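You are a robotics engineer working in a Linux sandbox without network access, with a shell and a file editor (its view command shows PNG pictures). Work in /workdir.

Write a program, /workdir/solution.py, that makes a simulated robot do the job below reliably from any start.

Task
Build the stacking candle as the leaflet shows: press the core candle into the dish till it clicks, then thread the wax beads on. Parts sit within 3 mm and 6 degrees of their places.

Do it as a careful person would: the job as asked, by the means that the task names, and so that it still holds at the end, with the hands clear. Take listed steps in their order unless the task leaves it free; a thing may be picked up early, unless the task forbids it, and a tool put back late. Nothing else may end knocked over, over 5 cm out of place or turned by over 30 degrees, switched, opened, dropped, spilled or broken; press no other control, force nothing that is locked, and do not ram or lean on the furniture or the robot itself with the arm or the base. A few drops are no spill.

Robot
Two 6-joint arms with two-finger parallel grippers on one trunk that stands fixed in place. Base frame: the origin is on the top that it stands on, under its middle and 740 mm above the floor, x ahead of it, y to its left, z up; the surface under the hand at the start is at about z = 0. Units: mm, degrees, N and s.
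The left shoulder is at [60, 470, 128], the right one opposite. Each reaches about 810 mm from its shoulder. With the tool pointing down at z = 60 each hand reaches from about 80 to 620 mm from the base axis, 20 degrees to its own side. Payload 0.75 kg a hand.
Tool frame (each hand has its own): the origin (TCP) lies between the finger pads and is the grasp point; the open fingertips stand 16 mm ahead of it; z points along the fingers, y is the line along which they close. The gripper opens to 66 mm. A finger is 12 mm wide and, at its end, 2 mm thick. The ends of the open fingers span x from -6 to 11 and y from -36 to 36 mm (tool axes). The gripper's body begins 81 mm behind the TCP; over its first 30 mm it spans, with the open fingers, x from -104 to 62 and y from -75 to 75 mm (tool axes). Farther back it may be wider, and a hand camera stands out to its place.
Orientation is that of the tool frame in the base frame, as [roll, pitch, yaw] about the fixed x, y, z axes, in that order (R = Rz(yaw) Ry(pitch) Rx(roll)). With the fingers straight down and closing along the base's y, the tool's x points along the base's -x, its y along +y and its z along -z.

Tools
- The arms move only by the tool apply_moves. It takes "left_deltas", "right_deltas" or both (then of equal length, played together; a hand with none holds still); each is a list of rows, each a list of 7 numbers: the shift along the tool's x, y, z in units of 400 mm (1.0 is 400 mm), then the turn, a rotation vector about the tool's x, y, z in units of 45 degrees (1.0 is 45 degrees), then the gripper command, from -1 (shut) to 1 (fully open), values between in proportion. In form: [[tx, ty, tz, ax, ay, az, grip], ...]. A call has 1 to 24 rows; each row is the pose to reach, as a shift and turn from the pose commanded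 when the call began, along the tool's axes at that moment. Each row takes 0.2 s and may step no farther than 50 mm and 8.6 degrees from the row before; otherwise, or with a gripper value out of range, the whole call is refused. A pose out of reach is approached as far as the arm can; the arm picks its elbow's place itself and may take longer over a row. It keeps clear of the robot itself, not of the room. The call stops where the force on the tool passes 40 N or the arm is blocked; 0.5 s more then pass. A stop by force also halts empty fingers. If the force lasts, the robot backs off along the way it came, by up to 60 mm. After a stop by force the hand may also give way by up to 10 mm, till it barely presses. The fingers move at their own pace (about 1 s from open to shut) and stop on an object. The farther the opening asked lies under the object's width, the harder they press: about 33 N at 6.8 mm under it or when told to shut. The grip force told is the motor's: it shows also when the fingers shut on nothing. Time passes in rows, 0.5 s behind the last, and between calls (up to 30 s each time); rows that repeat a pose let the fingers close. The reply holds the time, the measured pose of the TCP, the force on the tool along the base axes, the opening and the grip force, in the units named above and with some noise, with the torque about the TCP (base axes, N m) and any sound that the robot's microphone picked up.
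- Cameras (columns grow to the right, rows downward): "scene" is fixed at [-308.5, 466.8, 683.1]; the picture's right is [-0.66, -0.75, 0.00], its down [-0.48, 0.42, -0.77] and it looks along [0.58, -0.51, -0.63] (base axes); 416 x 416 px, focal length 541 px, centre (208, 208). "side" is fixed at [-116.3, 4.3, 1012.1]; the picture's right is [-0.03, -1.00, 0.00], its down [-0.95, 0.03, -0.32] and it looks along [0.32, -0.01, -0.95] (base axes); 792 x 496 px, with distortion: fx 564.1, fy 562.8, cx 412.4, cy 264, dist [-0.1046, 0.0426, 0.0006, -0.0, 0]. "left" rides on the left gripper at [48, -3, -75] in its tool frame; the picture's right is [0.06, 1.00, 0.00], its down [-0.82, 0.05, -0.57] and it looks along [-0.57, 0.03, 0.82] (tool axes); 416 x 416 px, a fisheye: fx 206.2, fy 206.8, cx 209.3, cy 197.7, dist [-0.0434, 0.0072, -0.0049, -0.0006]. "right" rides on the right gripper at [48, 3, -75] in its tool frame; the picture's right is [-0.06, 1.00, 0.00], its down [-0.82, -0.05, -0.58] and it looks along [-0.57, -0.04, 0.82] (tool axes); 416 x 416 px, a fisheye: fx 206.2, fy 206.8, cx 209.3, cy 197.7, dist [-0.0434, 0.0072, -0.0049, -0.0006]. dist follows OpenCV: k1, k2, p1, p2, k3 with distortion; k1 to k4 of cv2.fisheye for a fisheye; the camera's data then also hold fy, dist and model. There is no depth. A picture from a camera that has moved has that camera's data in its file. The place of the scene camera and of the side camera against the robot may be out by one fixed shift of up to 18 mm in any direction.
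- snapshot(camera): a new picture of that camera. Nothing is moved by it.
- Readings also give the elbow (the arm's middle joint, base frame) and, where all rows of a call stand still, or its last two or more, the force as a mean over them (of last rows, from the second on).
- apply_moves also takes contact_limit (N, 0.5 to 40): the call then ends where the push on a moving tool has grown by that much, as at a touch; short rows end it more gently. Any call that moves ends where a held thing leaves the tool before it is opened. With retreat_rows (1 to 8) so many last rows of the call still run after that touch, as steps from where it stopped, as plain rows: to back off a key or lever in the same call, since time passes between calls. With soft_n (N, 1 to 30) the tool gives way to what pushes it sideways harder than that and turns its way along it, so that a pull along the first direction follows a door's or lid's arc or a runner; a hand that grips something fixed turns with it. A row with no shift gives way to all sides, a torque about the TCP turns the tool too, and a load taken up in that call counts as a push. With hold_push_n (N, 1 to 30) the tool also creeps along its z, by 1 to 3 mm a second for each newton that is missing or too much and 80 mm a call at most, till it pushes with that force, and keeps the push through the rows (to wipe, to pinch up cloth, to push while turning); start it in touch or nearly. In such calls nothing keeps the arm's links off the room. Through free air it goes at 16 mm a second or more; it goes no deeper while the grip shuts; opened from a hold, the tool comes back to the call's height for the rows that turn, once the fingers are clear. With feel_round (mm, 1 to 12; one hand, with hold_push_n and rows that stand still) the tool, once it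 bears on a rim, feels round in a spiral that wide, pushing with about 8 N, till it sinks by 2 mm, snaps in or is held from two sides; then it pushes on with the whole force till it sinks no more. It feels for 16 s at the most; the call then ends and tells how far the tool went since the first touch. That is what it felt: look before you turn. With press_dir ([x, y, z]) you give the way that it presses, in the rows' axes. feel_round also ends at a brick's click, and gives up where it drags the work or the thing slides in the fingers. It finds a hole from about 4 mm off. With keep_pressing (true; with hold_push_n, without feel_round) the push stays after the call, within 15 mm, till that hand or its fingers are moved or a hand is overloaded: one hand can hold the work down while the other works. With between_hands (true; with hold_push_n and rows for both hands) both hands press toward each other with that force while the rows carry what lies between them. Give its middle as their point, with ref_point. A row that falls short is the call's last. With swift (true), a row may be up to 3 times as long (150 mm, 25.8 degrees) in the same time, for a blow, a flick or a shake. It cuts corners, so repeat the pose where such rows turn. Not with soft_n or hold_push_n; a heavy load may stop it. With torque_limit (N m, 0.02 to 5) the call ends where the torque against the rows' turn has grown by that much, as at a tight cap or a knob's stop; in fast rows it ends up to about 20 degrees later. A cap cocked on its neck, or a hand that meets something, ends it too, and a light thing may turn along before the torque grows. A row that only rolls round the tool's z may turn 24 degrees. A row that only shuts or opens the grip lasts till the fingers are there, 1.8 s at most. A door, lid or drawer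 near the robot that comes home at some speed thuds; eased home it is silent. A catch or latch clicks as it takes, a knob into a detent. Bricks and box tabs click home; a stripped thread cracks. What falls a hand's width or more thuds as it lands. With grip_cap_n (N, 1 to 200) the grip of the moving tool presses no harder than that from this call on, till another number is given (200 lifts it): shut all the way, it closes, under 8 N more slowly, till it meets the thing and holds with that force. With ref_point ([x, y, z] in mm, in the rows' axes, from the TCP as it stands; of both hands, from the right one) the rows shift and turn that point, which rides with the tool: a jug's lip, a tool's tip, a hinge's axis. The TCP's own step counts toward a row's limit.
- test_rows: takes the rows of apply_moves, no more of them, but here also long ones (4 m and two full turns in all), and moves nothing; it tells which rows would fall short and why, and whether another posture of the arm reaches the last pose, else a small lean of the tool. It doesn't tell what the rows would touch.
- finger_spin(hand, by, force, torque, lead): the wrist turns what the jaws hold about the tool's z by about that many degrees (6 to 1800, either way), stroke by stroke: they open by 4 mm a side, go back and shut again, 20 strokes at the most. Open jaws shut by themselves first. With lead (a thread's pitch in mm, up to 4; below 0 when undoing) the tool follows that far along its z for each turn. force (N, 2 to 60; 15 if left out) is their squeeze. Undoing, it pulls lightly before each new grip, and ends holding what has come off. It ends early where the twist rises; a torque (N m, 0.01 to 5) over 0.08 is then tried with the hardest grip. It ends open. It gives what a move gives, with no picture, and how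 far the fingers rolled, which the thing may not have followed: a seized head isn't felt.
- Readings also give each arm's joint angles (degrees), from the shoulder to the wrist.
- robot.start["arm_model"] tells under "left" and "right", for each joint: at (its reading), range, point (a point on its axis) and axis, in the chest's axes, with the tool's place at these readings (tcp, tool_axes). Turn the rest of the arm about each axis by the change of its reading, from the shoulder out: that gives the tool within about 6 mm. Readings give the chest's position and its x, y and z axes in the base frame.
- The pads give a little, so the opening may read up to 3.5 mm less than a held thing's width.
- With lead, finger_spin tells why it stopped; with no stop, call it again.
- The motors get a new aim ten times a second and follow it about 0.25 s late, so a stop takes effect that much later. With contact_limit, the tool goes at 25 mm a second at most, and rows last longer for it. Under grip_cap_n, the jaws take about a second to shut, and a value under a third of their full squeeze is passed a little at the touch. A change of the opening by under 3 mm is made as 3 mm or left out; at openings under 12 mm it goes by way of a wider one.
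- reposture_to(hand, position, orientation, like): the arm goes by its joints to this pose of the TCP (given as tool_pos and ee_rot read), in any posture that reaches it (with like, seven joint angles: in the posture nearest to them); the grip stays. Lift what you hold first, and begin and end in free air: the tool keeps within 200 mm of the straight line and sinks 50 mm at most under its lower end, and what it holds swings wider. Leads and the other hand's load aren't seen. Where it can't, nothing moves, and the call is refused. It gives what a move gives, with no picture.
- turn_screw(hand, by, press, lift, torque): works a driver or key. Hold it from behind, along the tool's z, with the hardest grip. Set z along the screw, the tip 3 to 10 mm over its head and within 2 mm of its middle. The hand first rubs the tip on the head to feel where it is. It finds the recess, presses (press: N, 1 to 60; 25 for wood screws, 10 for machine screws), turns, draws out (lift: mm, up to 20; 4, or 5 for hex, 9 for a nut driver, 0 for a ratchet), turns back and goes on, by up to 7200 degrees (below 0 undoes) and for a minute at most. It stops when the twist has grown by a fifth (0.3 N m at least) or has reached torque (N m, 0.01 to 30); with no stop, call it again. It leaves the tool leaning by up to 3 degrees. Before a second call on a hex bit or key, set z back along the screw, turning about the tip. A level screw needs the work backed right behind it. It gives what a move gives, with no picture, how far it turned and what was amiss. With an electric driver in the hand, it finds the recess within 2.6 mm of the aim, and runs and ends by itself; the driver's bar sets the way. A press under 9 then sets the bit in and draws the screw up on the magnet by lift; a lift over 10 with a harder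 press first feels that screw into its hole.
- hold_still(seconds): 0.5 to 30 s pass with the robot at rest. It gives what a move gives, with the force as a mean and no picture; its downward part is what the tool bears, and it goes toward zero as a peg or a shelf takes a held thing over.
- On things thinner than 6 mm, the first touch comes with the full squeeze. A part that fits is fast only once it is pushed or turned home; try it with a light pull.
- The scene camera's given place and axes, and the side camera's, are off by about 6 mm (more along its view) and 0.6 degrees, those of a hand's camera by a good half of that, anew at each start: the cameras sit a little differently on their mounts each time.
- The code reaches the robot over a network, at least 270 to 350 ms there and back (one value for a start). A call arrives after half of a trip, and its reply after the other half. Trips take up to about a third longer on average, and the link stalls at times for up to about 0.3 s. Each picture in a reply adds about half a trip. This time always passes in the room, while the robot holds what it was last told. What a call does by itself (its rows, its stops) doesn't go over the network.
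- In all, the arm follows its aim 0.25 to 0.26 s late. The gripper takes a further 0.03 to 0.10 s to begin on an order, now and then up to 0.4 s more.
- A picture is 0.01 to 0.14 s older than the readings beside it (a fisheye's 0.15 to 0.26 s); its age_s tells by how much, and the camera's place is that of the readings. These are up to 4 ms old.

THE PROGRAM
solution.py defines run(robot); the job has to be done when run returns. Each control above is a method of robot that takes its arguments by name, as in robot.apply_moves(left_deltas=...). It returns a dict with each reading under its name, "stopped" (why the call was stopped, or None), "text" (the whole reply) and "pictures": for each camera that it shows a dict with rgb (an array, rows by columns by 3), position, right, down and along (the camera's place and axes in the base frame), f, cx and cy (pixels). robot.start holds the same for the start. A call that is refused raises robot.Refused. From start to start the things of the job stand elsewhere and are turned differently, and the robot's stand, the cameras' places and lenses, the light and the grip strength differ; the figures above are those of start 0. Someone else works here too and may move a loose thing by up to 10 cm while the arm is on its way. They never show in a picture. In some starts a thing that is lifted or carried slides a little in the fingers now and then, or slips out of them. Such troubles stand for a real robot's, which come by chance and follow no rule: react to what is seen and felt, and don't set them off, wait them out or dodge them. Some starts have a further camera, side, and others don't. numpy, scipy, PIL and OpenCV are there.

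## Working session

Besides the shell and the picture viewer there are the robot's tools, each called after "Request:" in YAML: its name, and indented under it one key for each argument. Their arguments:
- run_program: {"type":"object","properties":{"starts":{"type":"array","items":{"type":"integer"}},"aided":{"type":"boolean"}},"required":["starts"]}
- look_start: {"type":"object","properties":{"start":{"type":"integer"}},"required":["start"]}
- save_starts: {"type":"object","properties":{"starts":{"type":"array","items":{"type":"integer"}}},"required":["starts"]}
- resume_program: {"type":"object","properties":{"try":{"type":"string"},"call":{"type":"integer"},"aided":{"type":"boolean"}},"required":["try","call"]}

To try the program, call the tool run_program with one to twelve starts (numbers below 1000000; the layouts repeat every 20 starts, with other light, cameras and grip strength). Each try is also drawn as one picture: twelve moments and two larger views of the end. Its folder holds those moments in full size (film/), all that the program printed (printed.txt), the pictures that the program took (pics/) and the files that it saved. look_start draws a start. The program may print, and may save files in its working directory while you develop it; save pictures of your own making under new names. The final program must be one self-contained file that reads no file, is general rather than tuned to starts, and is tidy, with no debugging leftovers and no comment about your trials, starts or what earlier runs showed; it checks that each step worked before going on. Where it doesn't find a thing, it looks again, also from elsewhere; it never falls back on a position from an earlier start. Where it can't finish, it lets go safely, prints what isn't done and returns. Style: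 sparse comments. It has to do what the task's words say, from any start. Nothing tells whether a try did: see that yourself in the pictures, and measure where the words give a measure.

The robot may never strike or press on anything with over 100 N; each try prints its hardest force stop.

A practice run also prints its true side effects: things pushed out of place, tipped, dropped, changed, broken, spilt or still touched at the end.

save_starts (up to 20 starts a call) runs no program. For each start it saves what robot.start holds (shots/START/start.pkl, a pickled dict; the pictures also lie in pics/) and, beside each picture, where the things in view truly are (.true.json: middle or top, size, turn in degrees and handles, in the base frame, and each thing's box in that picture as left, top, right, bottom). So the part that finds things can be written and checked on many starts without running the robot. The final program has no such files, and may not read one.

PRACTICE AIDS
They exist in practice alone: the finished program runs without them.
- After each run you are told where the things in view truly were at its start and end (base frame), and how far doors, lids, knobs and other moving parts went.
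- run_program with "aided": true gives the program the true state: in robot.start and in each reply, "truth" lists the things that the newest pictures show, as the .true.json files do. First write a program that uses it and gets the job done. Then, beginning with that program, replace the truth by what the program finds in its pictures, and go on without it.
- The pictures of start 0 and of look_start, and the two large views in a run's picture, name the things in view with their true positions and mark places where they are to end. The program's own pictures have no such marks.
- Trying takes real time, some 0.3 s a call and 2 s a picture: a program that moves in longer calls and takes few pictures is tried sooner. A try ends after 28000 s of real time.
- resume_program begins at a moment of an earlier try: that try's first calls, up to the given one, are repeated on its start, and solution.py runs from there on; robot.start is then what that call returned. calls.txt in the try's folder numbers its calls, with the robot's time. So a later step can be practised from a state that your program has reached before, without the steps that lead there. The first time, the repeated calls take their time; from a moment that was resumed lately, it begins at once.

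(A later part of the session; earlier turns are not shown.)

```bash
cd /workdir; cat src/f_motion.py src/g_plan.py
```

```text
# ---------------------------------------------------------------- moving and looking

class Rig:
    """The robot with its soft arms, and the moves and looks that it can make."""
    CLOSE = np.array([0.12, 0.15, 0.15, 0.4, 0.25, 0.5])
    MARGIN = 30.0

    def __init__(self, robot):
        self.robot, self.scene = robot, Scene()
        self.arms = [Arm(name, robot.start) for name in ('left', 'right')]
        self.random = np.random.default_rng(0)
        self.clicked = False

    def call(self, arm, command, tool, **arguments):
        try:
            reply = getattr(self.robot, tool)(**arguments)
        except self.robot.Refused as refusal:
            arm.synced = False
            raise Trouble(f'a move was refused: {refusal}') from None
        arm.command, arm.parked = command, False
        for each in self.arms:
            each.read(reply)
            if reply['stopped']:
                each.command, each.synced = pose_in(reply, each.name), False
        self.clicked |= 'snap' in str(reply.get('heard'))
        if arm.load and not arm.holds(arm.load):
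            raise Trouble(f'the {arm.load.name} left the fingers')
        if reply['stopped']:
            raise Trouble(f'the {arm.name} arm was stopped: {reply["stopped"]}')

    def play(self, arm, commands):
        """Commands these joint angles, one to a row."""
        (p0, R0), (p, R) = arm.command, arm.nominal(np.array(commands))
        rows = np.c_[(p - p0) @ R0 / 400, rotvec(R0.T @ R) / 45, np.full(len(p), 2 * arm.grip / OPEN - 1)]
        self.call(arm, (p[-1], R[-1]), 'apply_moves', **{arm.name + '_deltas': rows.tolist()})

    def set_grip(self, arm, opening):
        arm.grip = min(opening, OPEN)
        self.play(arm, [arm.joints(*arm.command)] * 4)

    def sync(self, arm, p, R):
        """A short move by the joints, after which the commanded pose is known exactly."""
        angles = Rotation.from_matrix(R).as_euler('xyz', degrees=True).tolist()
        self.call(arm, (p, R), 'reposture_to', hand=arm.name, position=p.tolist(), orientation=angles, like=arm.angles)
        arm.synced = True

    def drive(self, arm, aims, insist=False, free=True):
        """Leads the joints through these readings, commanding each one ahead by what it trails."""
        start, command = arm.q, arm.joints(*arm.command)
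        low, high = arm.lag.T
        if insist:
            low, high = np.minimum(low, command - start), np.maximum(high, command - start)
        held, way, commands = start, np.zeros(6), [command]
        for q in aims:
            moving = np.abs(q - held) > self.CLOSE
            held, way = np.where(moving, q, held), np.where(moving, np.sign(q - held), way)
            commands.append(np.where(way == 0, command, q + np.where(way > 0, high, low)))
        self.play(arm, ndimage.uniform_filter1d(commands + commands[-1:], 3, axis=0, mode='nearest'))
        if free:
            for j in np.flatnonzero((arm.q - start) * way > 0.25):
                known = arm.lag[j, int(way[j] > 0)]
                arm.lag[j, int(way[j] > 0)] += 0.4 * np.clip(commands[-1][j] - arm.q[j] - known, -0.5, 0.5)

    def follow(self, arm, path, pace, free=True):
        p, R = arm.nominal(path)
        steps = np.maximum(norm(np.diff(p, axis=0)) / pace, norm(rotvec(R[1:] @ inv(R[:-1]))) / 6.5)
        way = np.r_[0, np.cumsum(steps + 1e-6)]
        calls = int(way[-1] / 13) + 1
        for k in range(calls):
            t = np.linspace(0, 1, int(1.5 * way[-1] / calls) + 3)[1:]
            at = (k + t * t * (3 - 2 * t)) * way[-1] / calls
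            self.drive(arm, np.array([np.interp(at, way, joint) for joint in path.T]).T, free=free)

    def reach(self, arm, p, R, pace=15, settle=0, free=True):
        """Moves the tool in a straight line to this true pose."""
        (p0, R0), t = arm.pose(), np.linspace(0, 1, 12)[:, None]
        path = arm.solve(p0 + (p - p0) * t, rot(rotvec(R @ R0.T) * t) @ R0)
        if arm.slack(path).min() < min(-3, arm.slack(arm.q) - 0.5):
            raise Trouble(f'a pose is out of the {arm.name} arm\'s reach')
        if (np.abs(path[-1] - arm.q) > self.CLOSE).any():
            self.follow(arm, path, pace, free)
        for _ in range(settle):
            if (np.abs(path[-1] - arm.q) > self.CLOSE).any() and norm(arm.pose()[0] - p) > 0.7:
                self.drive(arm, path[[-1, -1]], insist=True, free=free)

    def route(self, arm, goal):
        """The corners of a way by the joints that keeps clear of everything."""
        opening = arm.opening if arm.load else max(arm.grip, arm.opening)
        ends, radii = arm.spheres(np.array([arm.q, goal]), opening)
        room = self.scene.clearance(ends, [arm.load]) - radii
        slack = min(arm.slack(arm.q), arm.slack(goal), 0) - 1

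        def clear(q, margin):
            X = arm.spheres(q, opening)[0]
            wanted = np.minimum(margin, (room[:, None] - 2 + margin / 150 * norm(X - ends[:, None])).min(0))
            return (self.scene.clearance(X, [arm.load]) - radii > wanted).all(-1) & (arm.slack(q) > slack)

        for margin in (self.MARGIN, self.MARGIN / 2, self.MARGIN / 4):
            nodes = arm.q + (goal - arm.q) * self.random.uniform(-0.3, 1.3, (300, 1)).clip(0, 1)
            nodes += self.random.normal(0, [12, 15, 15, 15, 15, 15], (300, 6)) * self.random.uniform(0.3, 1.5, (300, 1))
            nodes = np.vstack([arm.q, goal, nodes[clear(nodes, margin * 1.3)]])
            cost = norm((nodes[:, None] - nodes) * [1, 1, 1, 0.4, 0.5, 0.3]) + 12
            for _ in range(400):
                before, way = dijkstra(cost, indices=1, return_predecessors=True)[1], [0]
                while before[way[-1]] >= 0:
                    way.append(before[way[-1]])
                if way[-1] != 1:
                    break
                for a, b in zip(way, way[1:]):
                    if not clear(np.linspace(nodes[a], nodes[b], int(cost[a, b] / 1.5)), margin).all():
                        cost[a, b] = cost[b, a] = 0
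                        break
                else:
                    return nodes[way[1:]]
        raise Trouble(f'the {arm.name} arm finds no clear way')

    def travel(self, arm, p, R):
        for other in self.arms:
            if other is not arm and not other.parked:
                self.park(other)
        self.go(arm, p, R)

    def go(self, arm, p, R):
        if not arm.synced:
            with suppress(Trouble):
                self.sync(arm, *arm.command)
        arm.shift, arm.twist = np.zeros(3), np.eye(3)
        for corner in self.route(arm, arm.solve(p, R)):
            self.follow(arm, np.linspace(arm.q, corner, 30), 25 if arm.load else 35)

    def park(self, arm):
        self.go(arm, np.array([330.0, 400.0 * arm.side, 320.0]), aim(-25 * arm.side, 10))
        arm.parked = True

    def rise(self, arm):
        """Lifts the hand from where it starts, leaning it outward as far as that needs."""
        p, R = pose_in(self.robot.start, arm.name)
        p[2] = max(p[2], 310)
        poses = rot(unit(np.cross(p - arm.shoulder, UP)) * np.arange(0, 51, 5)[:, None]) @ R
        self.sync(arm, p, poses[np.argmax(arm.slack(arm.joints(p, poses)).clip(None, 5))])

    def align(self, arm, picture):
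        """Finds the board in an arm's first picture. The very first one fixes the frame."""
        view = arm.view(picture, arm.opening)
        seen = Board.seek(view)
        gain = seen and seen.gain(view)
        if gain is None:
            return None
        view.balance(gain)
        if self.scene.board is None:
            if fit([view], seen, [15, 15, 0.01, 0.01, 0.01, 3], (30, 20))[1] < 5:
                return None
            self.scene.board, arm.prior[[0, 6, 7]] = seen, (8, 60, 60)
            arm.doubt = np.diag(arm.prior ** 2)
        board = self.scene.board
        turn = board.R @ seen.R.T
        view.p, view.R = board.p + turn @ (view.p - seen.p), turn @ view.R
        fit([view], board, [12, 12, 8, 4, 4, 4], (30, 20, 14, 10), mover=view)
        return view

    def look(self, arm):
        """A picture from the hand's camera, placed by the board's edges; None till the board has been seen."""
        picture = self.robot.snapshot(camera=arm.name)['pictures'][arm.name]
        if arm.opening > OPEN - 1 and len(arm.mounts) < 5:
            arm.find_fingers(picture)
        view = arm.view(picture, arm.opening) if arm.sightings else self.align(arm, picture)
        if view and arm.locate(view, self.scene.board):
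            arm.anchor(view)
            gain = self.scene.board.gain(view)
            arm.gains += [] if gain is None else [gain]
        elif arm.sightings:
            view.p, view.R = arm.pose()
        return view if arm.sightings else None


# ---------------------------------------------------------------- choosing grips

class Planner(Rig):
    """Chooses the arm and the grip with which a part can be both picked up and put in its place."""
    PAD, END = np.array([3.5, 0, 9.5]), np.array([3.5, 0, 16])
    BACK, LIFT = 75.0, 60.0

    def __init__(self, robot):
        super().__init__(robot)
        self.tried, self.aside, self.loyalty = [], None, 0

    def rate(self, arm, p, R, opening, part, spare=1.0):
        """The cost of each row of tool poses, endless where one is out of reach or touches something."""
        scene, q = self.scene, arm.solve(p, R)
        slack = arm.slack(q).min(-1)
        cost, able = np.full(len(q), np.inf), slack > spare
        if able.any():
            X, radii = arm.spheres(q[able], opening, loaded=False)
            ground, near, leeway, bounds = ((d - radii).min((1, 2)) for d in (
                scene.board.distance(X), scene.distance(X, [part]), scene.leeway(X), scene.bounds(X)))
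            least = np.min([slack[able], near, 2 * ground, bounds], 0)
            cost[able] = (3 * np.exp(-slack[able] / 9) + 3 * np.exp(-near.clip(0) / 8) + (15 - leeway).clip(0) / 20
                          + np.where(least > spare, 3 * ramp(least, 3.5, 1), np.inf))
        return cost

    def opening_for(self, part):
        return min(part.width + 22, OPEN)

    def heights(self, part):
        """The heights of the part's middle between which it has to come straight down onto its place."""
        mouth = self.scene.dish.p[2]
        if part is self.scene.core:
            return mouth + part.half + 25, mouth + part.half - Dish.DEPTH - 12
        tip = mouth - Dish.DEPTH + 2 * self.scene.core.half
        return tip + part.half + 22, max(self.scene.dish.seat(part)[2] + 4, tip - 100)

    def placing(self, arm, part, held, spare=1.0):
        """The best turn of the part over the dish for this grip, with its cost."""
        turns = np.arange(0, 360, 7.5)
        Q = self.scene.board.R @ spin(2, turns)
        R = (Q @ held[1].T)[:, None]
        middles = self.scene.dish.p * [1, 1, 0] + np.linspace(*self.heights(part), 3)[:, None] * UP
        p = middles - R @ held[0]
        p = np.concatenate([p, p[:, -1:] - R[..., 2] * self.BACK / 2], 1)
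        cost = self.rate(arm, p, R, self.opening_for(part), part, spare)
        if part.light and part is not self.scene.core:
            cost += 0.8 * (R[:, 0, :, 2] @ self.scene.board.R[:, 0]).clip(0)  # it would not show against the leaflet
        if part.sides or part.flutes:
            cost += 2.5 * (turns % (360 / (part.sides or part.flutes)) != 0)
        return cost.min(), Q[cost.argmin()]

    def taking(self, arm, part, p, R, spare=1.0):
        """The cost of coming in to each of these tool poses, and of lifting the part from there."""
        p, R = p[:, None], R[:, None]
        p = np.concatenate([p, p - R[..., 2] * self.BACK / 2, p - R[..., 2] * self.BACK, p + UP * self.LIFT], 1)
        return self.rate(arm, p, R, self.opening_for(part), part, spare)

    def grips(self, part, tilts):
        """Each arm's best grip at these tilts to the part's axis: cost, arm, pose in the hand, the part's axes."""
        azimuths = np.arange(90, 450, 360 / part.sides if part.sides else 15)
        for axes in [part.R] + [part.R @ FLIP] * part.reversible:
            for tilt in tilts:
                if part.half * abs(np.cos(np.radians(tilt))) > 80:
                    continue
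                spots = part.grips(tilt)
                along, up, price = np.tile(spots, (len(azimuths), 1)).T[..., None]
                turn = inv(aim(azimuths.repeat(len(spots)), tilt))
                R = axes @ inv(turn)
                offset = self.PAD - along * turn[..., 2] - up * R[:, 2] * [1, 0, 1]
                p = part.p - (R @ offset[..., None])[..., 0]
                for arm in self.arms:
                    cost = self.taking(arm, part, p, R) + price[:, 0] + 2 * alike(R, self.tried, 25)
                    cost -= self.loyalty * ramp(norm(arm.solve(p - R[..., 2] * self.BACK, R) - arm.q), 40, 0)
                    k = cost.argmin()
                    if np.isfinite(cost[k]):
                        yield cost[k], arm, (offset[k], turn[k]), axes

    def direct(self, part):
        """The best grip with which the part can go straight to its place, if there is any."""
        options = [(cost + self.placing(arm, part, held)[0] + abs(angle(held[1][:, 2], -UP) - 40) / 15, arm, held, axes)
                   for cost, arm, held, axes in self.grips(part, (20, 28, 34, 40, 45, 55, 65))]
        cost, *best = min(options, key=lambda option: option[0], default=[np.inf])
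        return best if cost < 11.5 else None

    def set_downs(self, part, arm, held):
        """Good ways to set the part down on the board with this grip: cost, the pose to let go in, the resting pose."""
        scene, settled = self.scene, copy(part)
        x, y, azimuth = grid(range(-90, 91, 45), range(-225, 226, 45), range(0, 360, 30)).reshape(-1, 3).T
        places, turns = scene.board.p + np.c_[x, y, 0 * x] @ scene.board.R.T, spin(2, azimuth)
        for tilt in (0, 25, 45, 58, -25, -45):
            lean = settled.R = aim(0, tilt) @ held[1]
            settled.p = scene.board.p
            scene.rest(settled)
            tipping = angle(lean[:, 2], settled.R[:, 2])
            if tipping > (6 if part is scene.core else 36) or (part is scene.core and settled.standing):
                continue
            p, R = places + (2 - (part.corners @ lean[2]).min()) * UP, turns @ lean
            X = p[:, None] + part.skin()[::5] @ inv(R)
            room = np.minimum(scene.distance(X, [part]), 10 - scene.board.beyond(X)).min(1)
            free = np.flatnonzero(room > 15)
            tool = R[free] @ held[1].T
            cost = self.taking(arm, part, p[free] - tool @ held[0], tool) + 60 / room[free] + norm(p[free] - part.p) / 300
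            upright = abs(settled.R[2, 2]) if part.reversible else settled.R[2, 2]
            cost += tipping / 30 + 2 * (1 - upright)
            for price, k in sorted(zip(cost, free))[:20:5]:
                yield price, (p[k], R[k]), (np.r_[p[k, :2], settled.p[2]], turns[k] @ settled.R)

    def detour(self, part):
        """A grip with which to set the part down so that it can then go to its place, or at least lies better."""
        tilts = (0, 20, 40, 65, 90, 115, 140, 160, -20, -40, -65, -90, -115, -140, -160)
        options = [(cost + price, grip, aside, rested)
                   for cost, *grip in sorted(self.grips(part, tilts), key=lambda option: option[0])[:10]
                   for price, aside, rested in self.set_downs(part, *grip[:2]) if np.isfinite(price)]
        options, before = sorted(options, key=lambda option: option[0]), (part.p, part.R)
        for _, grip, self.aside, (part.p, part.R) in options[:30]:
            works = self.direct(part)
            part.p, part.R = before
            if works:
                return grip
        if not options:
            part.lost = True
            raise Trouble(f'there is no way to take the {part.name}')
        _, grip, self.aside, _ = options[0]
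        return grip

    def plan(self, part, loyalty=0.7):
        """The arm and the part's pose in that hand; `aside` tells where it has to be set down first.

        Loyalty is the bonus for a grip that the hand is already in line with.
        """
        self.aside, self.loyalty = None, loyalty
        arm, held, part.R = self.direct(part) or self.detour(part)
        return arm, held

    def plan_pose(self, point, offset, tilts, heights, opening, part=None, unlike=()):
        """An arm and a tool pose that has the point at this offset, with room to move up and down."""
        azimuth, tilt = grid(range(0, 360, 15), tilts).reshape(-1, 2).T
        R = aim(azimuth, tilt)
        p = point - R @ offset
        cost = np.array([self.rate(arm, p[:, None] + np.outer(heights, UP), R[:, None], opening, part) + 0.5 * arm.parked
                         for arm in self.arms])
        cost += tilt / 5 + 3 * alike(R, unlike, 70) + self.random.uniform(0, 0.5, cost.shape)
        if not np.isfinite(cost.min()):
            raise Trouble('a place is out of both hands\' reach')
        a, k = np.unravel_index(cost.argmin(), cost.shape)
        return self.arms[a], p[k], R[k]
```

```bash
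cd /workdir; cat src/h_job.py
```

```text
# ---------------------------------------------------------------- the job

class Builder(Planner):
    # Places to look from, for the left arm: x, y, z, azimuth and tilt of the tool.
    STATIONS = [(310, 290, 315, -35, 0), (200, 150, 310, 0, 0), (190, 240, 310, -90, 0),
                (400, 210, 295, -90, 0), (330, 330, 310, 10, 0)]
    MORE_STATIONS = [(250, 60, 300, -120, 5), (300, 130, 300, 0, 0), (380, 60, 290, -60, 20), (250, 330, 300, 80, 0)]
    TRIES = 12

    def visit(self, arm, p, R):
        arm.grip = arm.grip if arm.load else OPEN
        self.travel(arm, p, R)
        return self.look(arm)

    def tour(self, arm, stations):
        for x, y, z, azimuth, tilt in stations:
            view = self.visit(arm, np.array([x, y * arm.side, z], float), aim(azimuth * arm.side, tilt))
            if view:
                yield view

    def look_at(self, point, views=()):
        """A view of this point from close by, and from another side than these views."""
        return self.visit(*self.plan_pose(point, [-55, 0, 115], [0, 15, 30], [0], OPEN, unlike=[v.R for v in views]))

    def survey(self):
        scene, views = self.scene, []
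        for arm in self.arms:
            self.rise(arm)
        for arm in self.arms:
            seen = list(self.tour(arm, self.STATIONS))
            if len(arm.sightings) < 4:
                seen += self.tour(arm, self.MORE_STATIONS)
            if len(arm.sightings) < 2:
                raise Defeat(f'the {arm.name} hand does not see the work board')
            if not views:
                arm.recentre([scene.board, *seen])
            views += seen[1:]
        scene.mast = np.mean([arm.error[6:8] for arm in self.arms], 0)
        for part in [part for part in (scene.dish, scene.core, *scene.beads) if not scene.seek(part, views)]:
            self.search(part)
        scene.place_holder()

    def roam(self):
        """Views from the stations and then from all over the table."""
        for stations in (self.STATIONS, self.MORE_STATIONS):
            for arm in sorted(self.arms, key=lambda arm: arm.parked):
                yield from self.tour(arm, stations)
        for y, x in grid(range(-400, 401, 160), (80, 250, 420)).reshape(-1, 2):
            with suppress(Trouble):
                yield self.look_at(np.array([x, y, 175]))

    def search(self, part):
        """Looks for a lost part from place after place. One that lies askew is then looked at from all sides."""
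        part.tumbled, views = part is not self.scene.dish, []
        part.searches += 1
        for view in self.roam():
            views.append(view)
            enough = len(views) >= min(3 * part.searches, 12)
            if enough and self.scene.seek(part, views, least=0.6 if len(views) < 10 else 0.42):
                break
        else:
            raise Defeat(f'the {part.name} is nowhere to be seen')
        if part.tumbled and part.R[2, 2] < 0.999:
            views = []
            for _ in range(3):
                views.append(self.look_at(part.p, views))
            self.scene.seek(part, views, around=part.p)
        part.lost = False

    def pose_for(self, p, R, held):
        """The tool pose that goes with this pose of the part."""
        R = R @ held[1].T
        return p - R @ held[0], R

    def near(self, arm, p, R, distance, turn):
        at, axes = arm.pose()
        return norm(at - p) < distance and norm(rotvec(R @ axes.T)) < turn

    def withdraw(self, arm):
        """Draws the hand back along its fingers, as far as the arm can."""
        p, R = arm.pose()
        way = p - np.linspace(0, self.BACK, 11)[:, None] * R[:, 2]
        slack = arm.slack(arm.solve(way, R))
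        self.reach(arm, way[np.logical_and.accumulate(slack > min(-2, slack[0] - 0.1))][-1], R)

    def let_go(self, arm, part):
        arm.load = None
        self.set_grip(arm, self.opening_for(part))
        self.withdraw(arm)

    # Picking up

    def come_over(self, part):
        """Brings the open fingers round the part, looking on the way whether it still lies there."""
        seen_by, looks = None, 0
        for _ in range(10):
            arm, held = self.plan(part, 0.7 + looks ** 2)
            p, R = self.pose_for(part.p, part.R, held)
            p = p - self.BACK * R[:, 2]
            if seen_by is arm and self.near(arm, p, R, 25, 20):
                if self.close_in(arm, part, held):
                    return arm
                self.withdraw(arm)
                looks = 0
            else:
                arm.grip = self.opening_for(part)
                self.travel(arm, p, R)
                looks += 1
            seen_by = arm
            if not self.scene.update(part, self.look(arm)):
                seen_by, looks = None, 0
                self.search(part)
        raise Trouble(f'the fingers do not get round the {part.name}')

    def close_in(self, arm, part, held):
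        planned, axis, R = part.p, part.R[:, 2], part.R @ held[1].T
        self.tried.append(R)
        for back in (self.BACK, 22, 0, 0, 0):
            if part.sides or part is self.scene.core:
                R = part.R @ held[1].T
            p = part.p - R @ held[0]
            if back != 22 and self.near(arm, p - back * R[:, 2], R, 10 if back else 2.5, 4):
                continue
            if not np.isfinite(self.taking(arm, part, p[None], R[None], spare=0)):
                return False
            self.reach(arm, p - back * R[:, 2], R, settle=0 if back else 1)
            seen = self.scene.examine(part, [self.look(arm)], 6) > 0.25
            if not seen or norm(part.p - planned) > 12 or angle(part.R[:, 2], axis) > 20:
                return False
        return self.near(arm, part.p - R @ held[0], R, 5, 8)

    def fetch(self, part):
        arm = self.come_over(part)
        p, R = arm.pose()
        self.set_grip(arm, 0)
        if abs(arm.opening + 1 - part.width) > 4.5:
            self.let_go(arm, part)
            raise Trouble(f'the grip on the {part.name} is not right')
        arm.origin = part.p, part.R
        if part is self.scene.core and part.standing:
            self.scene.place_holder()
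        part.p = part.p - R[:, 1] * ((part.p - p) @ R[:, 1])
        arm.take(part, p, R)
        p, R = arm.pose()
        self.reach(arm, p + 28 * UP, R, pace=8)
        self.reach(arm, p + self.LIFT * UP, R)
        return arm

    def put_back(self, arm):
        part = arm.load
        for _ in range(2):
            self.watch(arm)
            p, R = self.pose_for(*arm.origin, arm.held)
            self.travel(arm, p + self.LIFT * UP, R)
        self.reach(arm, p + 25 * UP, R, settle=2)
        self.reach(arm, p + UP, R, pace=6, free=False)
        part.p, part.R = arm.origin
        self.let_go(arm, part)

    # Putting in place

    def watch(self, arm):
        """Looks at how the part sits in the hand. Returns the view and the part's match."""
        view, part = self.look(arm), arm.load
        part.p, part.R = view.p + view.R @ arm.held[0], view.R @ arm.held[1]
        share = self.scene.examine_held(part, view)
        if share > 0.22:
            if part.flutes:
                part.find_flutes(view)
            arm.take(part, view.p, view.R)
        return view, share

    def bring_over(self, arm):
        """Carries the load to above its place and gives the turn that it is to have there."""
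        part, scene = arm.load, self.scene
        self.watch(arm)
        for _ in range(4):
            cost, Q = self.placing(arm, part, arm.held, spare=0)
            if not np.isfinite(cost):
                raise Trouble(f'the {part.name} cannot be put in its place as it is held')
            planned = scene.dish.p
            self.travel(arm, *self.pose_for(np.r_[planned[:2], self.heights(part)[0]], Q, arm.held))
            view, _ = self.watch(arm)
            if not scene.examine_dish(view, part) and not scene.seek(scene.dish, [view]):
                self.search(scene.dish)
            elif norm(scene.dish.p - planned) < 15:
                return Q
        raise Trouble('the dish does not stay in its place')

    def lower(self, arm, Q, z, **options):
        """Moves the load's middle to this height on the candle's axis. Returns how far it stays above that."""
        p, R = self.pose_for(np.r_[self.scene.dish.p[:2], z], Q, arm.held)
        self.reach(arm, p, R, **options)
        return arm.pose()[0][2] - p[2]

    def centre(self, arm, Q, z, within, rounds):
        """Moves and looks till the load's lower end is on the candle's axis."""
        part = arm.load
        for _ in range(rounds):
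            self.lower(arm, Q, z, settle=2)
            view, share = self.watch(arm)
            sure = self.scene.examine_dish(view, part) and share > 0.15
            miss = norm((part.placed(-part.half * UP) - self.scene.dish.p)[:2])
            if sure and miss < within and angle(part.R[:, 2], UP) < 2.5:
                return True
        return sure and miss < 2 * within

    def insert(self, arm):
        """Sets the core into the socket and presses it as far as the grip allows."""
        scene, core = self.scene, self.scene.core
        core.sunk, self.clicked = 0, False
        Q = self.bring_over(arm)
        mouth = scene.dish.p[2] + core.half
        for _ in range(4):
            self.centre(arm, Q, mouth + 14, 3, 2)
            if not self.centre(arm, Q, mouth + 7, 1, 5):
                continue
            if all(self.lower(arm, Q, mouth - depth, pace=5, free=False) < 6.5 for depth in (2, 8, 11, 15)):
                return self.press(arm, 28)
            view, _ = self.watch(arm)  # the foot stands on the socket's rim, which tells how far off it is
            core.ground(view.eye, scene.dish.p[2])
            arm.take(core, view.p, view.R)
            p, R = arm.pose()
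            self.reach(arm, p + 10 * UP, R)
        raise Trouble('the core does not go into the socket')

    def press(self, arm, most):
        """Presses straight down till it clicks, the force is reached or the fingers slide, and eases off."""
        (p, R), (start, axes) = arm.command, arm.pose()
        for _ in range(28):
            off, turned = arm.pose()[0] - start, rotvec(arm.pose()[1] @ axes.T)
            if self.clicked or arm.force[2] > most or off[2] < -7:
                break
            p, R = p - 0.7 * off * [1, 1, 0] - 3 * UP, rot(-0.7 * turned) @ R
            self.play(arm, [arm.joints(p, R)] * 3)
        self.play(arm, np.linspace(arm.joints(*arm.command), arm.q + arm.lag.mean(1), 6))

    def push_home(self):
        """Presses the core on its shoulder, with the fingers shut round the wick."""
        scene, core = self.scene, self.scene.core
        arm, p, R = self.plan_pose(core.placed(core.SHOULDER * UP), self.END, range(8, 33, 4), (-20, 35), 24, core)
        arm.grip = 24
        self.travel(arm, p + 35 * UP, R)
        try:
            for above in (15, 1, 1, 1):
                if not scene.examine_dish(self.look(arm), lean=1):
                    raise Trouble('the core does not stand where it was')
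                p = core.placed((core.SHOULDER + above) * UP) - R @ self.END
                if not self.near(arm, p, R, 1.5, 3):
                    self.reach(arm, p, R, settle=1)
            self.set_grip(arm, 0)
            self.press(arm, 32)
        finally:
            self.set_grip(arm, 24)
            self.reach(arm, arm.pose()[0] + 35 * UP, R)
        if not self.clicked:
            raise Trouble('the core has not clicked')
        scene.examine_dish(self.look(arm))

    def thread(self, arm):
        """Leads the bead over the wick and down the core."""
        bead = arm.load
        Q = self.bring_over(arm)
        top, low = self.heights(bead)
        for _ in range(3):
            if self.centre(arm, Q, top - 8, 1.5, 4):
                steps = np.linspace(top - 8, low, int((top - low) / 18) + 2)[1:]
                if all(self.lower(arm, Q, z, pace=8, free=False) < 7 or z < top - 2 * bead.half - 55 for z in steps):
                    return
        raise Trouble(f'the {bead.name} does not go onto the core')

    # Checking, and getting over mishaps

    def empty(self, arm):
        """Lets go of what is on the candle or has slipped away, and puts anything else back."""
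        part, scene = arm.load, self.scene
        p, R = arm.pose()
        off = p + R @ arm.held[0] - scene.dish.p
        on_candle = norm(off[:2]) < 12 and off[2] + scene.dish.p[2] < self.heights(part)[0] - 32
        if arm.holds(part) and not on_candle:
            return self.put_back(arm)
        part.p, part.R, part.lost = scene.dish.seat(part), np.eye(3), True
        self.let_go(arm, part)

    def is_mounted(self, part):
        """Looks whether the part is in its place, from here and then from elsewhere."""
        scene, dish = self.scene, self.scene.dish
        arm, earlier = min(self.arms, key=lambda arm: arm.parked), []
        for _ in range(3):
            if earlier or norm((arm.pose()[0] - dish.p)[:2]) > 110:
                point = np.r_[dish.p[:2], max(dish.seat(part)[2], 110)]
                view = self.visit(*self.plan_pose(point, 100 * UP, [36, 40], [0], OPEN, unlike=earlier))
            else:
                view = self.look(arm)
            earlier.append(view.R)
            if (scene.examine_dish(view) or scene.seek(dish, [view], around=dish.p)) and scene.examine_seat(part, view):
                dish.mounted.append(part)
                dish.carry()
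                return True
        return False

    def mount(self, part):
        """Gets one part into its place; after a mishap it takes stock and tries again."""
        mounted, self.tried = self.scene.dish.mounted, []
        for _ in range(self.TRIES):
            try:
                for arm in self.arms:
                    if arm.load:
                        self.empty(arm)
                if part.lost and not self.is_mounted(part):
                    self.search(part)
                if part in mounted:
                    return self.clicked or self.push_home()
                arm = self.fetch(part)
                if self.aside:
                    arm.origin, part.tumbled = self.aside, True
                else:
                    (self.insert if part is self.scene.core else self.thread)(arm)
            except MISHAPS as mishap:
                print(f'Mishap: {mishap}.')
                part.tumbled = True
                if part in mounted:
                    mounted.remove(part)
        raise Defeat(f'the {part.name} could not be put in its place')

    def finish(self):
        """Leaves the hands empty and clear, and says what is not done."""
        for arm in self.arms:
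            with suppress(*MISHAPS):
                if arm.load:
                    self.empty(arm)
            with suppress(*MISHAPS):
                if arm.load:
                    self.let_go(arm, arm.load)
                if arm.sightings and not arm.parked:
                    self.park(arm)
        scene = self.scene
        missing = [part.name for part in (scene.core, *scene.beads) if part not in scene.dish.mounted or not self.clicked]
        print(f'Not in place: {", ".join(missing)}.' if missing else 'The stacking candle is built.')


def run(robot):
    builder = Builder(robot)
    try:
        builder.survey()
        for part in (builder.scene.core, *builder.scene.beads):
            builder.mount(part)
    except (Defeat, *MISHAPS) as reason:
        print(f'Giving up: {reason}.')
    builder.finish()
```

```bash
cd /workdir; cat src/z_dev.py; cat dev/t35.py; cat dev/chk.py
```

```text
# ---- dev footer
import pickle as _pk, time as _tm, traceback as _tb
np.set_printoptions(precision=1, suppress=True, linewidth=220)
_LOG, _OUT, _T = [], [], {}
def _say(*a): _OUT.append(f'{len(_LOG)-1:4d} ' + ' '.join(f'{x:.2f}' if isinstance(x, float) else str(x) for x in a))
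def _key(n): return 'dish' if n == 'candle dish' else n.split()[0]
class _Robot:
    def __init__(s, r):
        s.r, s.start, s.Refused = r, r.start, r.Refused; s.note('start', None, r.start)
    def note(s, n, k, r):
        _LOG.append((n, k, r))
        for t in r.get('truth', []):
            k = _key(t['name']); o = _T.get(k); _T[k] = t
            if o and k not in ('grooved', 'stacking', 'candle', 'flower', 'lantern') and t['centre'][2] < 60 and abs(o['centre'][2] - t['centre'][2]) < 14 and norm(np.subtract(o['centre'], t['centre'])) > 4: _say('MOVED', k, o['centre'], t['centre'], t['tilt'])
        if r.get('stopped'): _say('STOP', r['stopped'])
        if r.get('heard'): _say('HEARD', r['heard'])
        if n != 'start' and 'out of reach' in r.get('text', ''): _say('OUT OF REACH')
    def __getattr__(s, n):
        def f(**k):
            r = getattr(s.r, n)(**k); s.note(n, k, r); return r
        return f
_G = [None]
def _true(part):
    t = _T.get(_key(part.name))
    if not t or _G[0] is None or part.p is None: return ''
    b0, b1 = _G[0]; M = b1.R @ b0.R.T
    p = b1.p + M @ (part.p - (15 * UP if part.name == 'dish' else 0) - b0.p)
    return f"err {p - t['centre']} tilt {angle(part.R[:, 2], UP):.0f}/{t['tilt']} true {np.array(t['centre'])}"
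def _wrap(cls, name, after, before=None):
    f = getattr(cls, name)
    def g(s, *a, **k):
        if before: before(s, *a)
        r = f(s, *a, **k)
        if after: after(s, r, *a)
        return r
    setattr(cls, name, g)
def _look(s, v, arm):
    if _G[0] is None and 'dish' in _T and s.scene.board:
        _G[0] = s.scene.board, Board(*_T['dish']['centre'][:2], _T['dish']['yaw'] + 90)
    if v is None: return _say('look none')
    n = len(arm.sightings); ok = n > getattr(arm, '_n', 0); arm._n = n
    v._i = len(_LOG) - 1; _LOG[-1][2]['view'] = dict(p=v.p, R=v.R, mount=v.mount, opening=arm.opening, gain=np.median(arm.gains[-9:], 0) if arm.gains else np.ones(3), ok=ok, board=(s.scene.board.p, s.scene.board.R),
        parts={t.name: (t.p, t.R) for t in s.scene.things()}, held=arm.held, load=arm.load and arm.load.name, sunk=s.scene.core.sunk, stack=len(s.scene.dish.mounted))
    _say('look', arm.name[0], 'ok' if ok else 'NOLOC', v.p, f'az {heading(v.R[:,2]):.0f} t {angle(v.R[:,2],-UP):.0f} shift', arm.shift)
_wrap(Rig, 'look', _look)
_F, _E = [None], []
_fit = fit
def fit(*a, **k):
    _F[0] = r = _fit(*a, **k); return r
_wrap(Scene, 'seek', lambda s, r, part, *a: (r or len(a[0]) > 1) and _say('  seek', part.name[:6], r, [round(float(e), 2) for e in _E][:12], part.p, _true(part)), lambda *a: _E.clear())
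_wrap(Scene, 'examine_seat', lambda s, r, part, v: _say('  seat', part.name[:6], r, *_F[0][:2], np.array(_T.get(_key(part.name), {}).get('centre', []))))
_print = print
def print(*a): _print(len(_LOG) - 1, *a); _say('PRINT', *a)
_wrap(Scene, 'update', lambda s, r, part, *a: _say('  update', part.name[:6], r, _true(part)))
_ex = Scene.examine
def _examine(s, part, views, reach=10, **k):
    r = _ex(s, part, views, reach, **k); _E.append(r)
    if reach == 6: _say('  examine', part.name[:6], r, _true(part))
    return r
Scene.examine = _examine
_wrap(Scene, 'examine_held', lambda s, r, part, v: _say('  held', part.name[:6], r, v.R.T @ (part.p - v.p), f'lean {angle(part.R[:,2], UP):.1f}', _true(part)))
_wrap(Scene, 'examine_dish', lambda s, r, v, load=None: _say('  dish', r, *_F[0][:2], s.dish.p, _true(s.dish), *(['miss', (load.placed(-load.half * UP) - s.dish.p)] if load else [])))
_wrap(Planner, 'plan', lambda s, r, part, *a: _say('plan', part.name[:6], r[0].name, r[1][0], f'tilt {angle(r[1][1][:,2],-UP):.0f}'))
_wrap(Rig, 'route', lambda s, r, arm, goal: _say('route', arm.name[0], len(r), goal))
_wrap(Rig, 'reach', lambda s, r, arm, p, R: _say('  reach', p, 'off', arm.pose()[0] - p, f'{norm(rotvec(R @ arm.pose()[1].T)):.1f} F', arm.force))
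_wrap(Rig, 'set_grip', lambda s, r, arm, o: _say('  grip', o, arm.opening))
def _play(s, r, arm, c):
    if getattr(s, '_pr', 0): _say('    press', arm.pose()[0], 'F', arm.force, arm.opening, f'{angle(arm.pose()[1][:,2], -UP):.1f}')
_wrap(Rig, 'play', _play)
_wrap(Builder, 'press', lambda s, *a: setattr(s, '_pr', 0), lambda s, *a: setattr(s, '_pr', 1))
_wrap(Planner, 'detour', lambda s, r, part: _say('DETOUR', part.name[:6], s.aside[0], s.aside[1][:, 2]))
_FAULTS = {}
_ONLY = None
#FAULTS
_bring, _mount = Builder.bring_over, Builder.mount
def _bring_over(s, arm):
    part = arm.load; f = _FAULTS.get(_key(part.name))
    if f:
        r, z = f.pop(0); d = s.scene.dish.p
        if r == 'shift':
            d = d + 80 * circle(8)[int(z)]; s.scene.dish.p = d; s.scene.dish.carry(); return _bring(s, arm)
        s.watch(arm); c, Q = s.placing(arm, part, arm.held, spare=0)
        at = d + unit((part.p - d) * [1, 1, 0]) * r; at[2] = z
        p, R = s.pose_for(at, Q, arm.held)
        if arm.slack(arm.solve(p, R)) > 0:
            s.travel(arm, p, R); _say('DROP', part.name[:6], at); l, arm.load = arm.load, None
            s.set_grip(arm, part.width + 14); arm.load = l; s.set_grip(arm, 0)
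    return _bring(s, arm)
Builder.bring_over = _bring_over
_press = Builder.press
def _press2(s, arm, most):
    if _FAULTS.pop('nopress', 0): return
    _press(s, arm, most)
    if _FAULTS.get('noclick'): _FAULTS['noclick'] -= 1; s.clicked = False
    elif 'noclick' in _FAULTS: s.clicked = True
Builder.press = _press2
_fetch = Builder.fetch
def _fetch2(s, part):
    o = _FAULTS.pop('off' + _key(part.name), None)
    if o: part.p = part.p + [*o, 0]
    return _fetch(s, part)
Builder.fetch = _fetch2
Builder.mount = lambda s, part: _mount(s, part) if _ONLY is None or _key(part.name) in _ONLY else None
_run = run
def run(robot):
    t0 = _tm.process_time()
    try: _run(_Robot(robot))
    except Exception: _say(_tb.format_exc()); print(_tb.format_exc()[-400:])
    finally:
        for n, k, r in _LOG[1:]:
            r.pop('text', None) if not r.get('stopped') else None
        open('trace.txt', 'w').write('\n'.join(_OUT) + '\n'); _pk.dump(_LOG, open('log.pkl', 'wb')); print('calls', len(_LOG), 'cpu', round(_tm.process_time() - t0))
"""post risk"""
from t21 import *
rel=[];gaps=[]
for s in range(20):
    P,posts=truth_scene(s); S=P.scene
    rel+=[((b.p-S.board.p)@S.board.R)[:2] for b in S.beads]
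    gaps.append(S.overhang(np.c_[posts,np.zeros(4)])[1].min()-11)
rel=np.array(rel); print('post surface beside',np.sort(gaps).round()); r=rel[rel[:,1]<-200]; print(r[np.argsort(r[:,1])].round().T)
rng=np.random.default_rng(0); G=[]
for s in range(20):
    P,posts=truth_scene(s); S=P.scene; S.dish.mounted=[S.core]; S.dish.carry()
    for b in S.beads: b.p=None
    for rep in range(8):
        b=S.beads[rng.choice([0,1,2,4,6])]; y=rng.uniform(-300,-230)
        b.p=S.board.p+S.board.R@[rng.uniform(-150,160),y,0]; b.R=spin(2,rng.uniform(0,360)); be=S.board.beyond(b.p)
        if be>0 and be<b.radius:
            n=unit(S.board.beyond(b.p+np.eye(3))-S.board.beyond(b.p-np.eye(3))); b.R=rot(np.cross(UP,n)*20)@b.R; b.p[2]=-(b.corners@b.R[2]).min()
        else: S.rest(b,11*(be<0))
        try:
            arm,held=P.plan(b); R=b.R@held[1].T; p=b.p-R@held[0]; q=arm.solve(np.array([p,p-75*R[:,2],p+60*UP]),R); X,rr=arm.spheres(q,P.opening_for(b))
            G.append((postgap(X,rr,posts),y,bool(P.aside),postgap(b.p[None],np.zeros(1),posts)))
        except Trouble: G.append((np.nan,y,0,0))
        b.p=None
G=np.array(G); print(len(G),'none',np.isnan(G[:,0]).sum(),'aside',G[:,2].sum()); print(G[np.argsort(G[:,0])][:20].round().T)
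"""end check of aided runs: chk.py prefix"""
from lib import *
Z=dict(core=125.5,pink=53,yellow=75,green=102.5,white=128,purple=149,orange=170,blue=192); N=dict(pink=16,yellow=6,purple=4)
for d in sorted(glob.glob(f'/workdir/runs/{sys.argv[1]}*')):
    L=pickle.load(open(d+'/log.pkl','rb')); T={}
    for n,k,r in L:
        for t in r.get('truth',[]): T[key(t['name'])]=t
    D=T['dish']; off=max(norm(np.array(T[k]['centre'])-[*D['centre'][:2],Z[k]]) for k in Z)
    print(d.split('/')[-1],'off %.1f'%off,'tilt',[T[k]['tilt'] for k in Z],'yaw',[round((T[k]['yaw']-D['yaw']+180/n)%(360/n)-180/n,1) for k,n in N.items()])
```

```bash
cd /workdir/dev; cat t21.py; time python t35.py; time python t21.py
```

```text
from lib import *
import json
class Fake:
    def __init__(s,st): s.start=st
def truth_scene(s):
    T={}; posts=[]
    for f in glob.glob(f'/workdir/shots/{s}/pics/*.true.json'):
        for t in json.load(open(f))['things']:
            T[key(t['name'])]=t
            if 'post' in t['name']: posts.append(t['centre'])
    P=Planner(Fake(pickle.load(open(f'/workdir/shots/{s}/start.pkl','rb')))); S=P.scene
    S.board=Board(*T['dish']['centre'][:2],T['dish']['yaw']+90)
    for part in [S.dish,S.core]+S.beads:
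        t=T[key(part.name)]; part.p=np.array(t['centre'],float); part.R=spin(2,t['yaw']+(30 if part.sides==6 else 0))
        if t['tilt']%180<4: S.rest(part,11*(S.board.beyond(part.p)<3))
        else: part.R=rot(np.cross(UP,unit(S.board.beyond(part.p+np.eye(3))-S.board.beyond(part.p-np.eye(3))))*min(t['tilt'],180-t['tilt']))@part.R
    S.holder.p=S.core.p*[1,1,0]+22*UP
    py=posts[0][1]; px=max(p[0] for p in posts); px=408 if px in(408,348,288,228) else 458
    for a in P.arms: a.q=a.solve(np.array([330.0, 400.0 * a.side, 320.0]), aim(-25 * a.side, 10))
    return P,np.array([[px-60*k,py] for k in range(4)])
def postgap(X,r,posts): return min((outside(norm(X[...,:2]-p)-11,X[...,2]-150)-r).min() for p in posts)
if __name__=='__main__':
  for s in range(20):
    P,posts=truth_scene(s); S=P.scene; o=f'{s:2d}'; t0=time.time()
    for part in [S.core]+S.beads:
        try: arm,held=P.plan(part)
        except Trouble as e: o+=f' {part.name[:3]}:NONE'; part.p=None; continue
        R=part.R@held[1].T; p=part.p-R@held[0]; q=arm.solve(np.array([p,p-75*R[:,2],p+60*UP]),R); X,r=arm.spheres(q,60)
        c,Q=P.placing(arm,part,held); R2=Q@held[1].T; g=postgap(X,r,posts)
        o+=' ASIDE'*bool(P.aside)+f' {part.name[:2]}:{arm.name[0]}{angle(held[1][:,2],-UP):.0f},{c:.1f}'+(f' P{g:.0f}' if g<30 else '')
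        if part is S.core: pass
        S.dish.mounted.append(part); S.dish.carry()
    print(o,round(time.time()-t0,1))
post surface beside [ 51.  52.  52.  57.  57.  58.  67.  68.  75.  76.  78.  83.  91.  92.  94. 113. 116. 132. 134. 142.]
[[  22.  -53.  -46.  -50.   29.  147.  -36.  137.  110.  127.  158.   81.   63.   77.  163. -130.  123. -111. -101. -154. -158.  -24.   21.   38.]
 [-297. -296. -293. -292. -291. -290. -290. -288. -284. -282. -273. -266. -265. -264. -264. -263. -253. -251. -250. -246. -246. -239. -203. -202.]]
160 none 0 aside 2.0
[[ -10.   -8.   -8.   -3.   -2.   -2.   -1.    0.    1.    2.    3.    3.    4.    4.    5.    6.    6.    7.    9.    9.]
 [-286. -300. -299. -289. -276. -290. -287. -299. -287. -292. -284. -281. -287. -289. -285. -284. -266. -266. -278. -291.]
 [   0.    0.    0.    0.    0.    0.    0.    0.    0.    0.    0.    0.    0.    0.    0.    0.    0.    0.    0.    0.]
 [  46.   38.   38.   55.   67.   60.   51.   62.   46.   61.   66.   52.   49.   70.   51.   48.  102.   61.   67.   60.]]
 0 co:l40,0.1 pi:r45,0.4 ye:r40,0.4 gr:r40,0.4 wh:l40,0.9 pu:l45,1.1 or:l40,1.1 bl:r40,1.0 1.4
 1 co:l40,0.1 pi:r40,0.3 ye:l40,0.4 gr:r40,0.3 wh:l34,1.1 pu:r34,1.2 or:r45,1.3 bl:l40,1.0 1.5
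 2 co:l40,0.2 pi:r65,0.2 ye:l40,0.6 gr:r40,0.3 wh:l40,1.2 pu:r40,1.2 or:l40,1.3 bl:r40,0.9 1.3
 3 co:l40,0.1 pi:r40,0.4 ye:r40,0.3 gr:l40,0.3 wh:l40,0.9 pu:r40,1.2 or:l40,1.1 bl:l40,0.9 1.5
 4 co:l40,0.1 pi:r40,0.3 ye:r40,0.3 gr:r40,0.3 wh:l40,0.8 pu:r40,1.2 or:l40,1.1 bl:r40,0.9 1.6
 5 co:l40,0.1 pi:r40,0.3 ye:l45,0.4 gr:r40,0.3 wh:l40,1.0 pu:r45,1.2 P14 or:l40,1.2 bl:r40,0.9 P8 1.5
 6 co:l40,0.1 pi:r40,0.4 ye:l40,0.3 gr:r40,0.4 wh:l40,0.8 pu:r55,1.2 P15 or:l40,1.1 bl:r40,1.0 1.4
 7 co:l40,0.1 pi:r55,0.3 ye:l40,0.3 gr:r40,0.3 wh:l40,0.8 pu:r40,1.3 or:l40,1.1 bl:l28,1.0 1.6
 8 co:l40,0.1 pi:r45,0.3 ye:l40,0.3 gr:r40,0.4 wh:l40,0.8 pu:r40,1.3 P23 or:l40,1.1 bl:r40,1.0 1.3
 9 co:l40,0.1 pi:r40,0.3 ye:l40,0.4 gr:r40,0.3 wh:l40,0.9 pu:r40,1.2 or:l28,1.3 bl:r40,1.0 P8 1.6
10 co:l40,0.1 pi:r40,0.4 ye:l40,0.3 gr:r40,0.4 wh:r40,1.0 pu:r34,1.5 or:l28,0.8 bl:r40,1.0 1.6
11 co:l40,0.1 pi:r40,0.4 ye:l40,0.3 gr:l40,0.3 wh:l40,0.8 pu:r40,1.2 or:l40,1.1 bl:r40,1.0 1.5
12 co:l40,0.1 pi:r40,0.3 ye:l40,0.3 gr:r40,0.3 wh:l40,0.9 pu:r40,1.2 or:l40,1.1 bl:r55,0.9 1.6
13 co:l40,0.1 pi:r40,0.3 ye:l40,0.4 gr:r40,0.3 wh:l40,1.0 pu:r34,1.2 or:l40,1.2 bl:r40,0.9 1.6
14 co:l40,0.1 pi:r34,0.6 ye:l40,0.3 gr:r40,0.3 wh:l40,1.0 pu:r40,1.2 P12 or:l40,1.1 bl:l40,0.9 1.7
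15 co:l40,0.1 pi:r40,0.4 ye:l40,0.3 gr:r40,0.3 wh:l40,0.8 pu:r40,1.0 or:l40,1.1 bl:r34,1.0 1.7
16 co:l40,0.2 pi:r40,0.3 ye:r40,0.3 gr:l40,0.4 wh:l40,1.1 pu:r40,1.2 or:l40,1.2 bl:r40,0.9 1.6
17 co:l40,0.2 pi:r40,0.3 ye:l40,0.5 gr:r40,0.3 wh:l40,1.1 pu:l40,1.4 or:l40,1.2 bl:r40,0.9 1.4
18 co:l40,0.2 pi:r40,0.2 ye:r40,0.3 gr:r40,0.3 wh:l40,1.0 pu:r40,1.2 P15 or:l40,1.2 bl:r40,0.9 1.5
19 co:l40,0.2 pi:r40,0.3 ye:l40,0.7 gr:r40,0.3 wh:l55,1.0 pu:l40,1.6 or:r65,1.2 bl:r40,1.0 1.6
real	0m19.523s
user	0m18.760s
sys	0m0.778s

real	0m32.818s
user	0m31.991s
sys	0m1.015s
```

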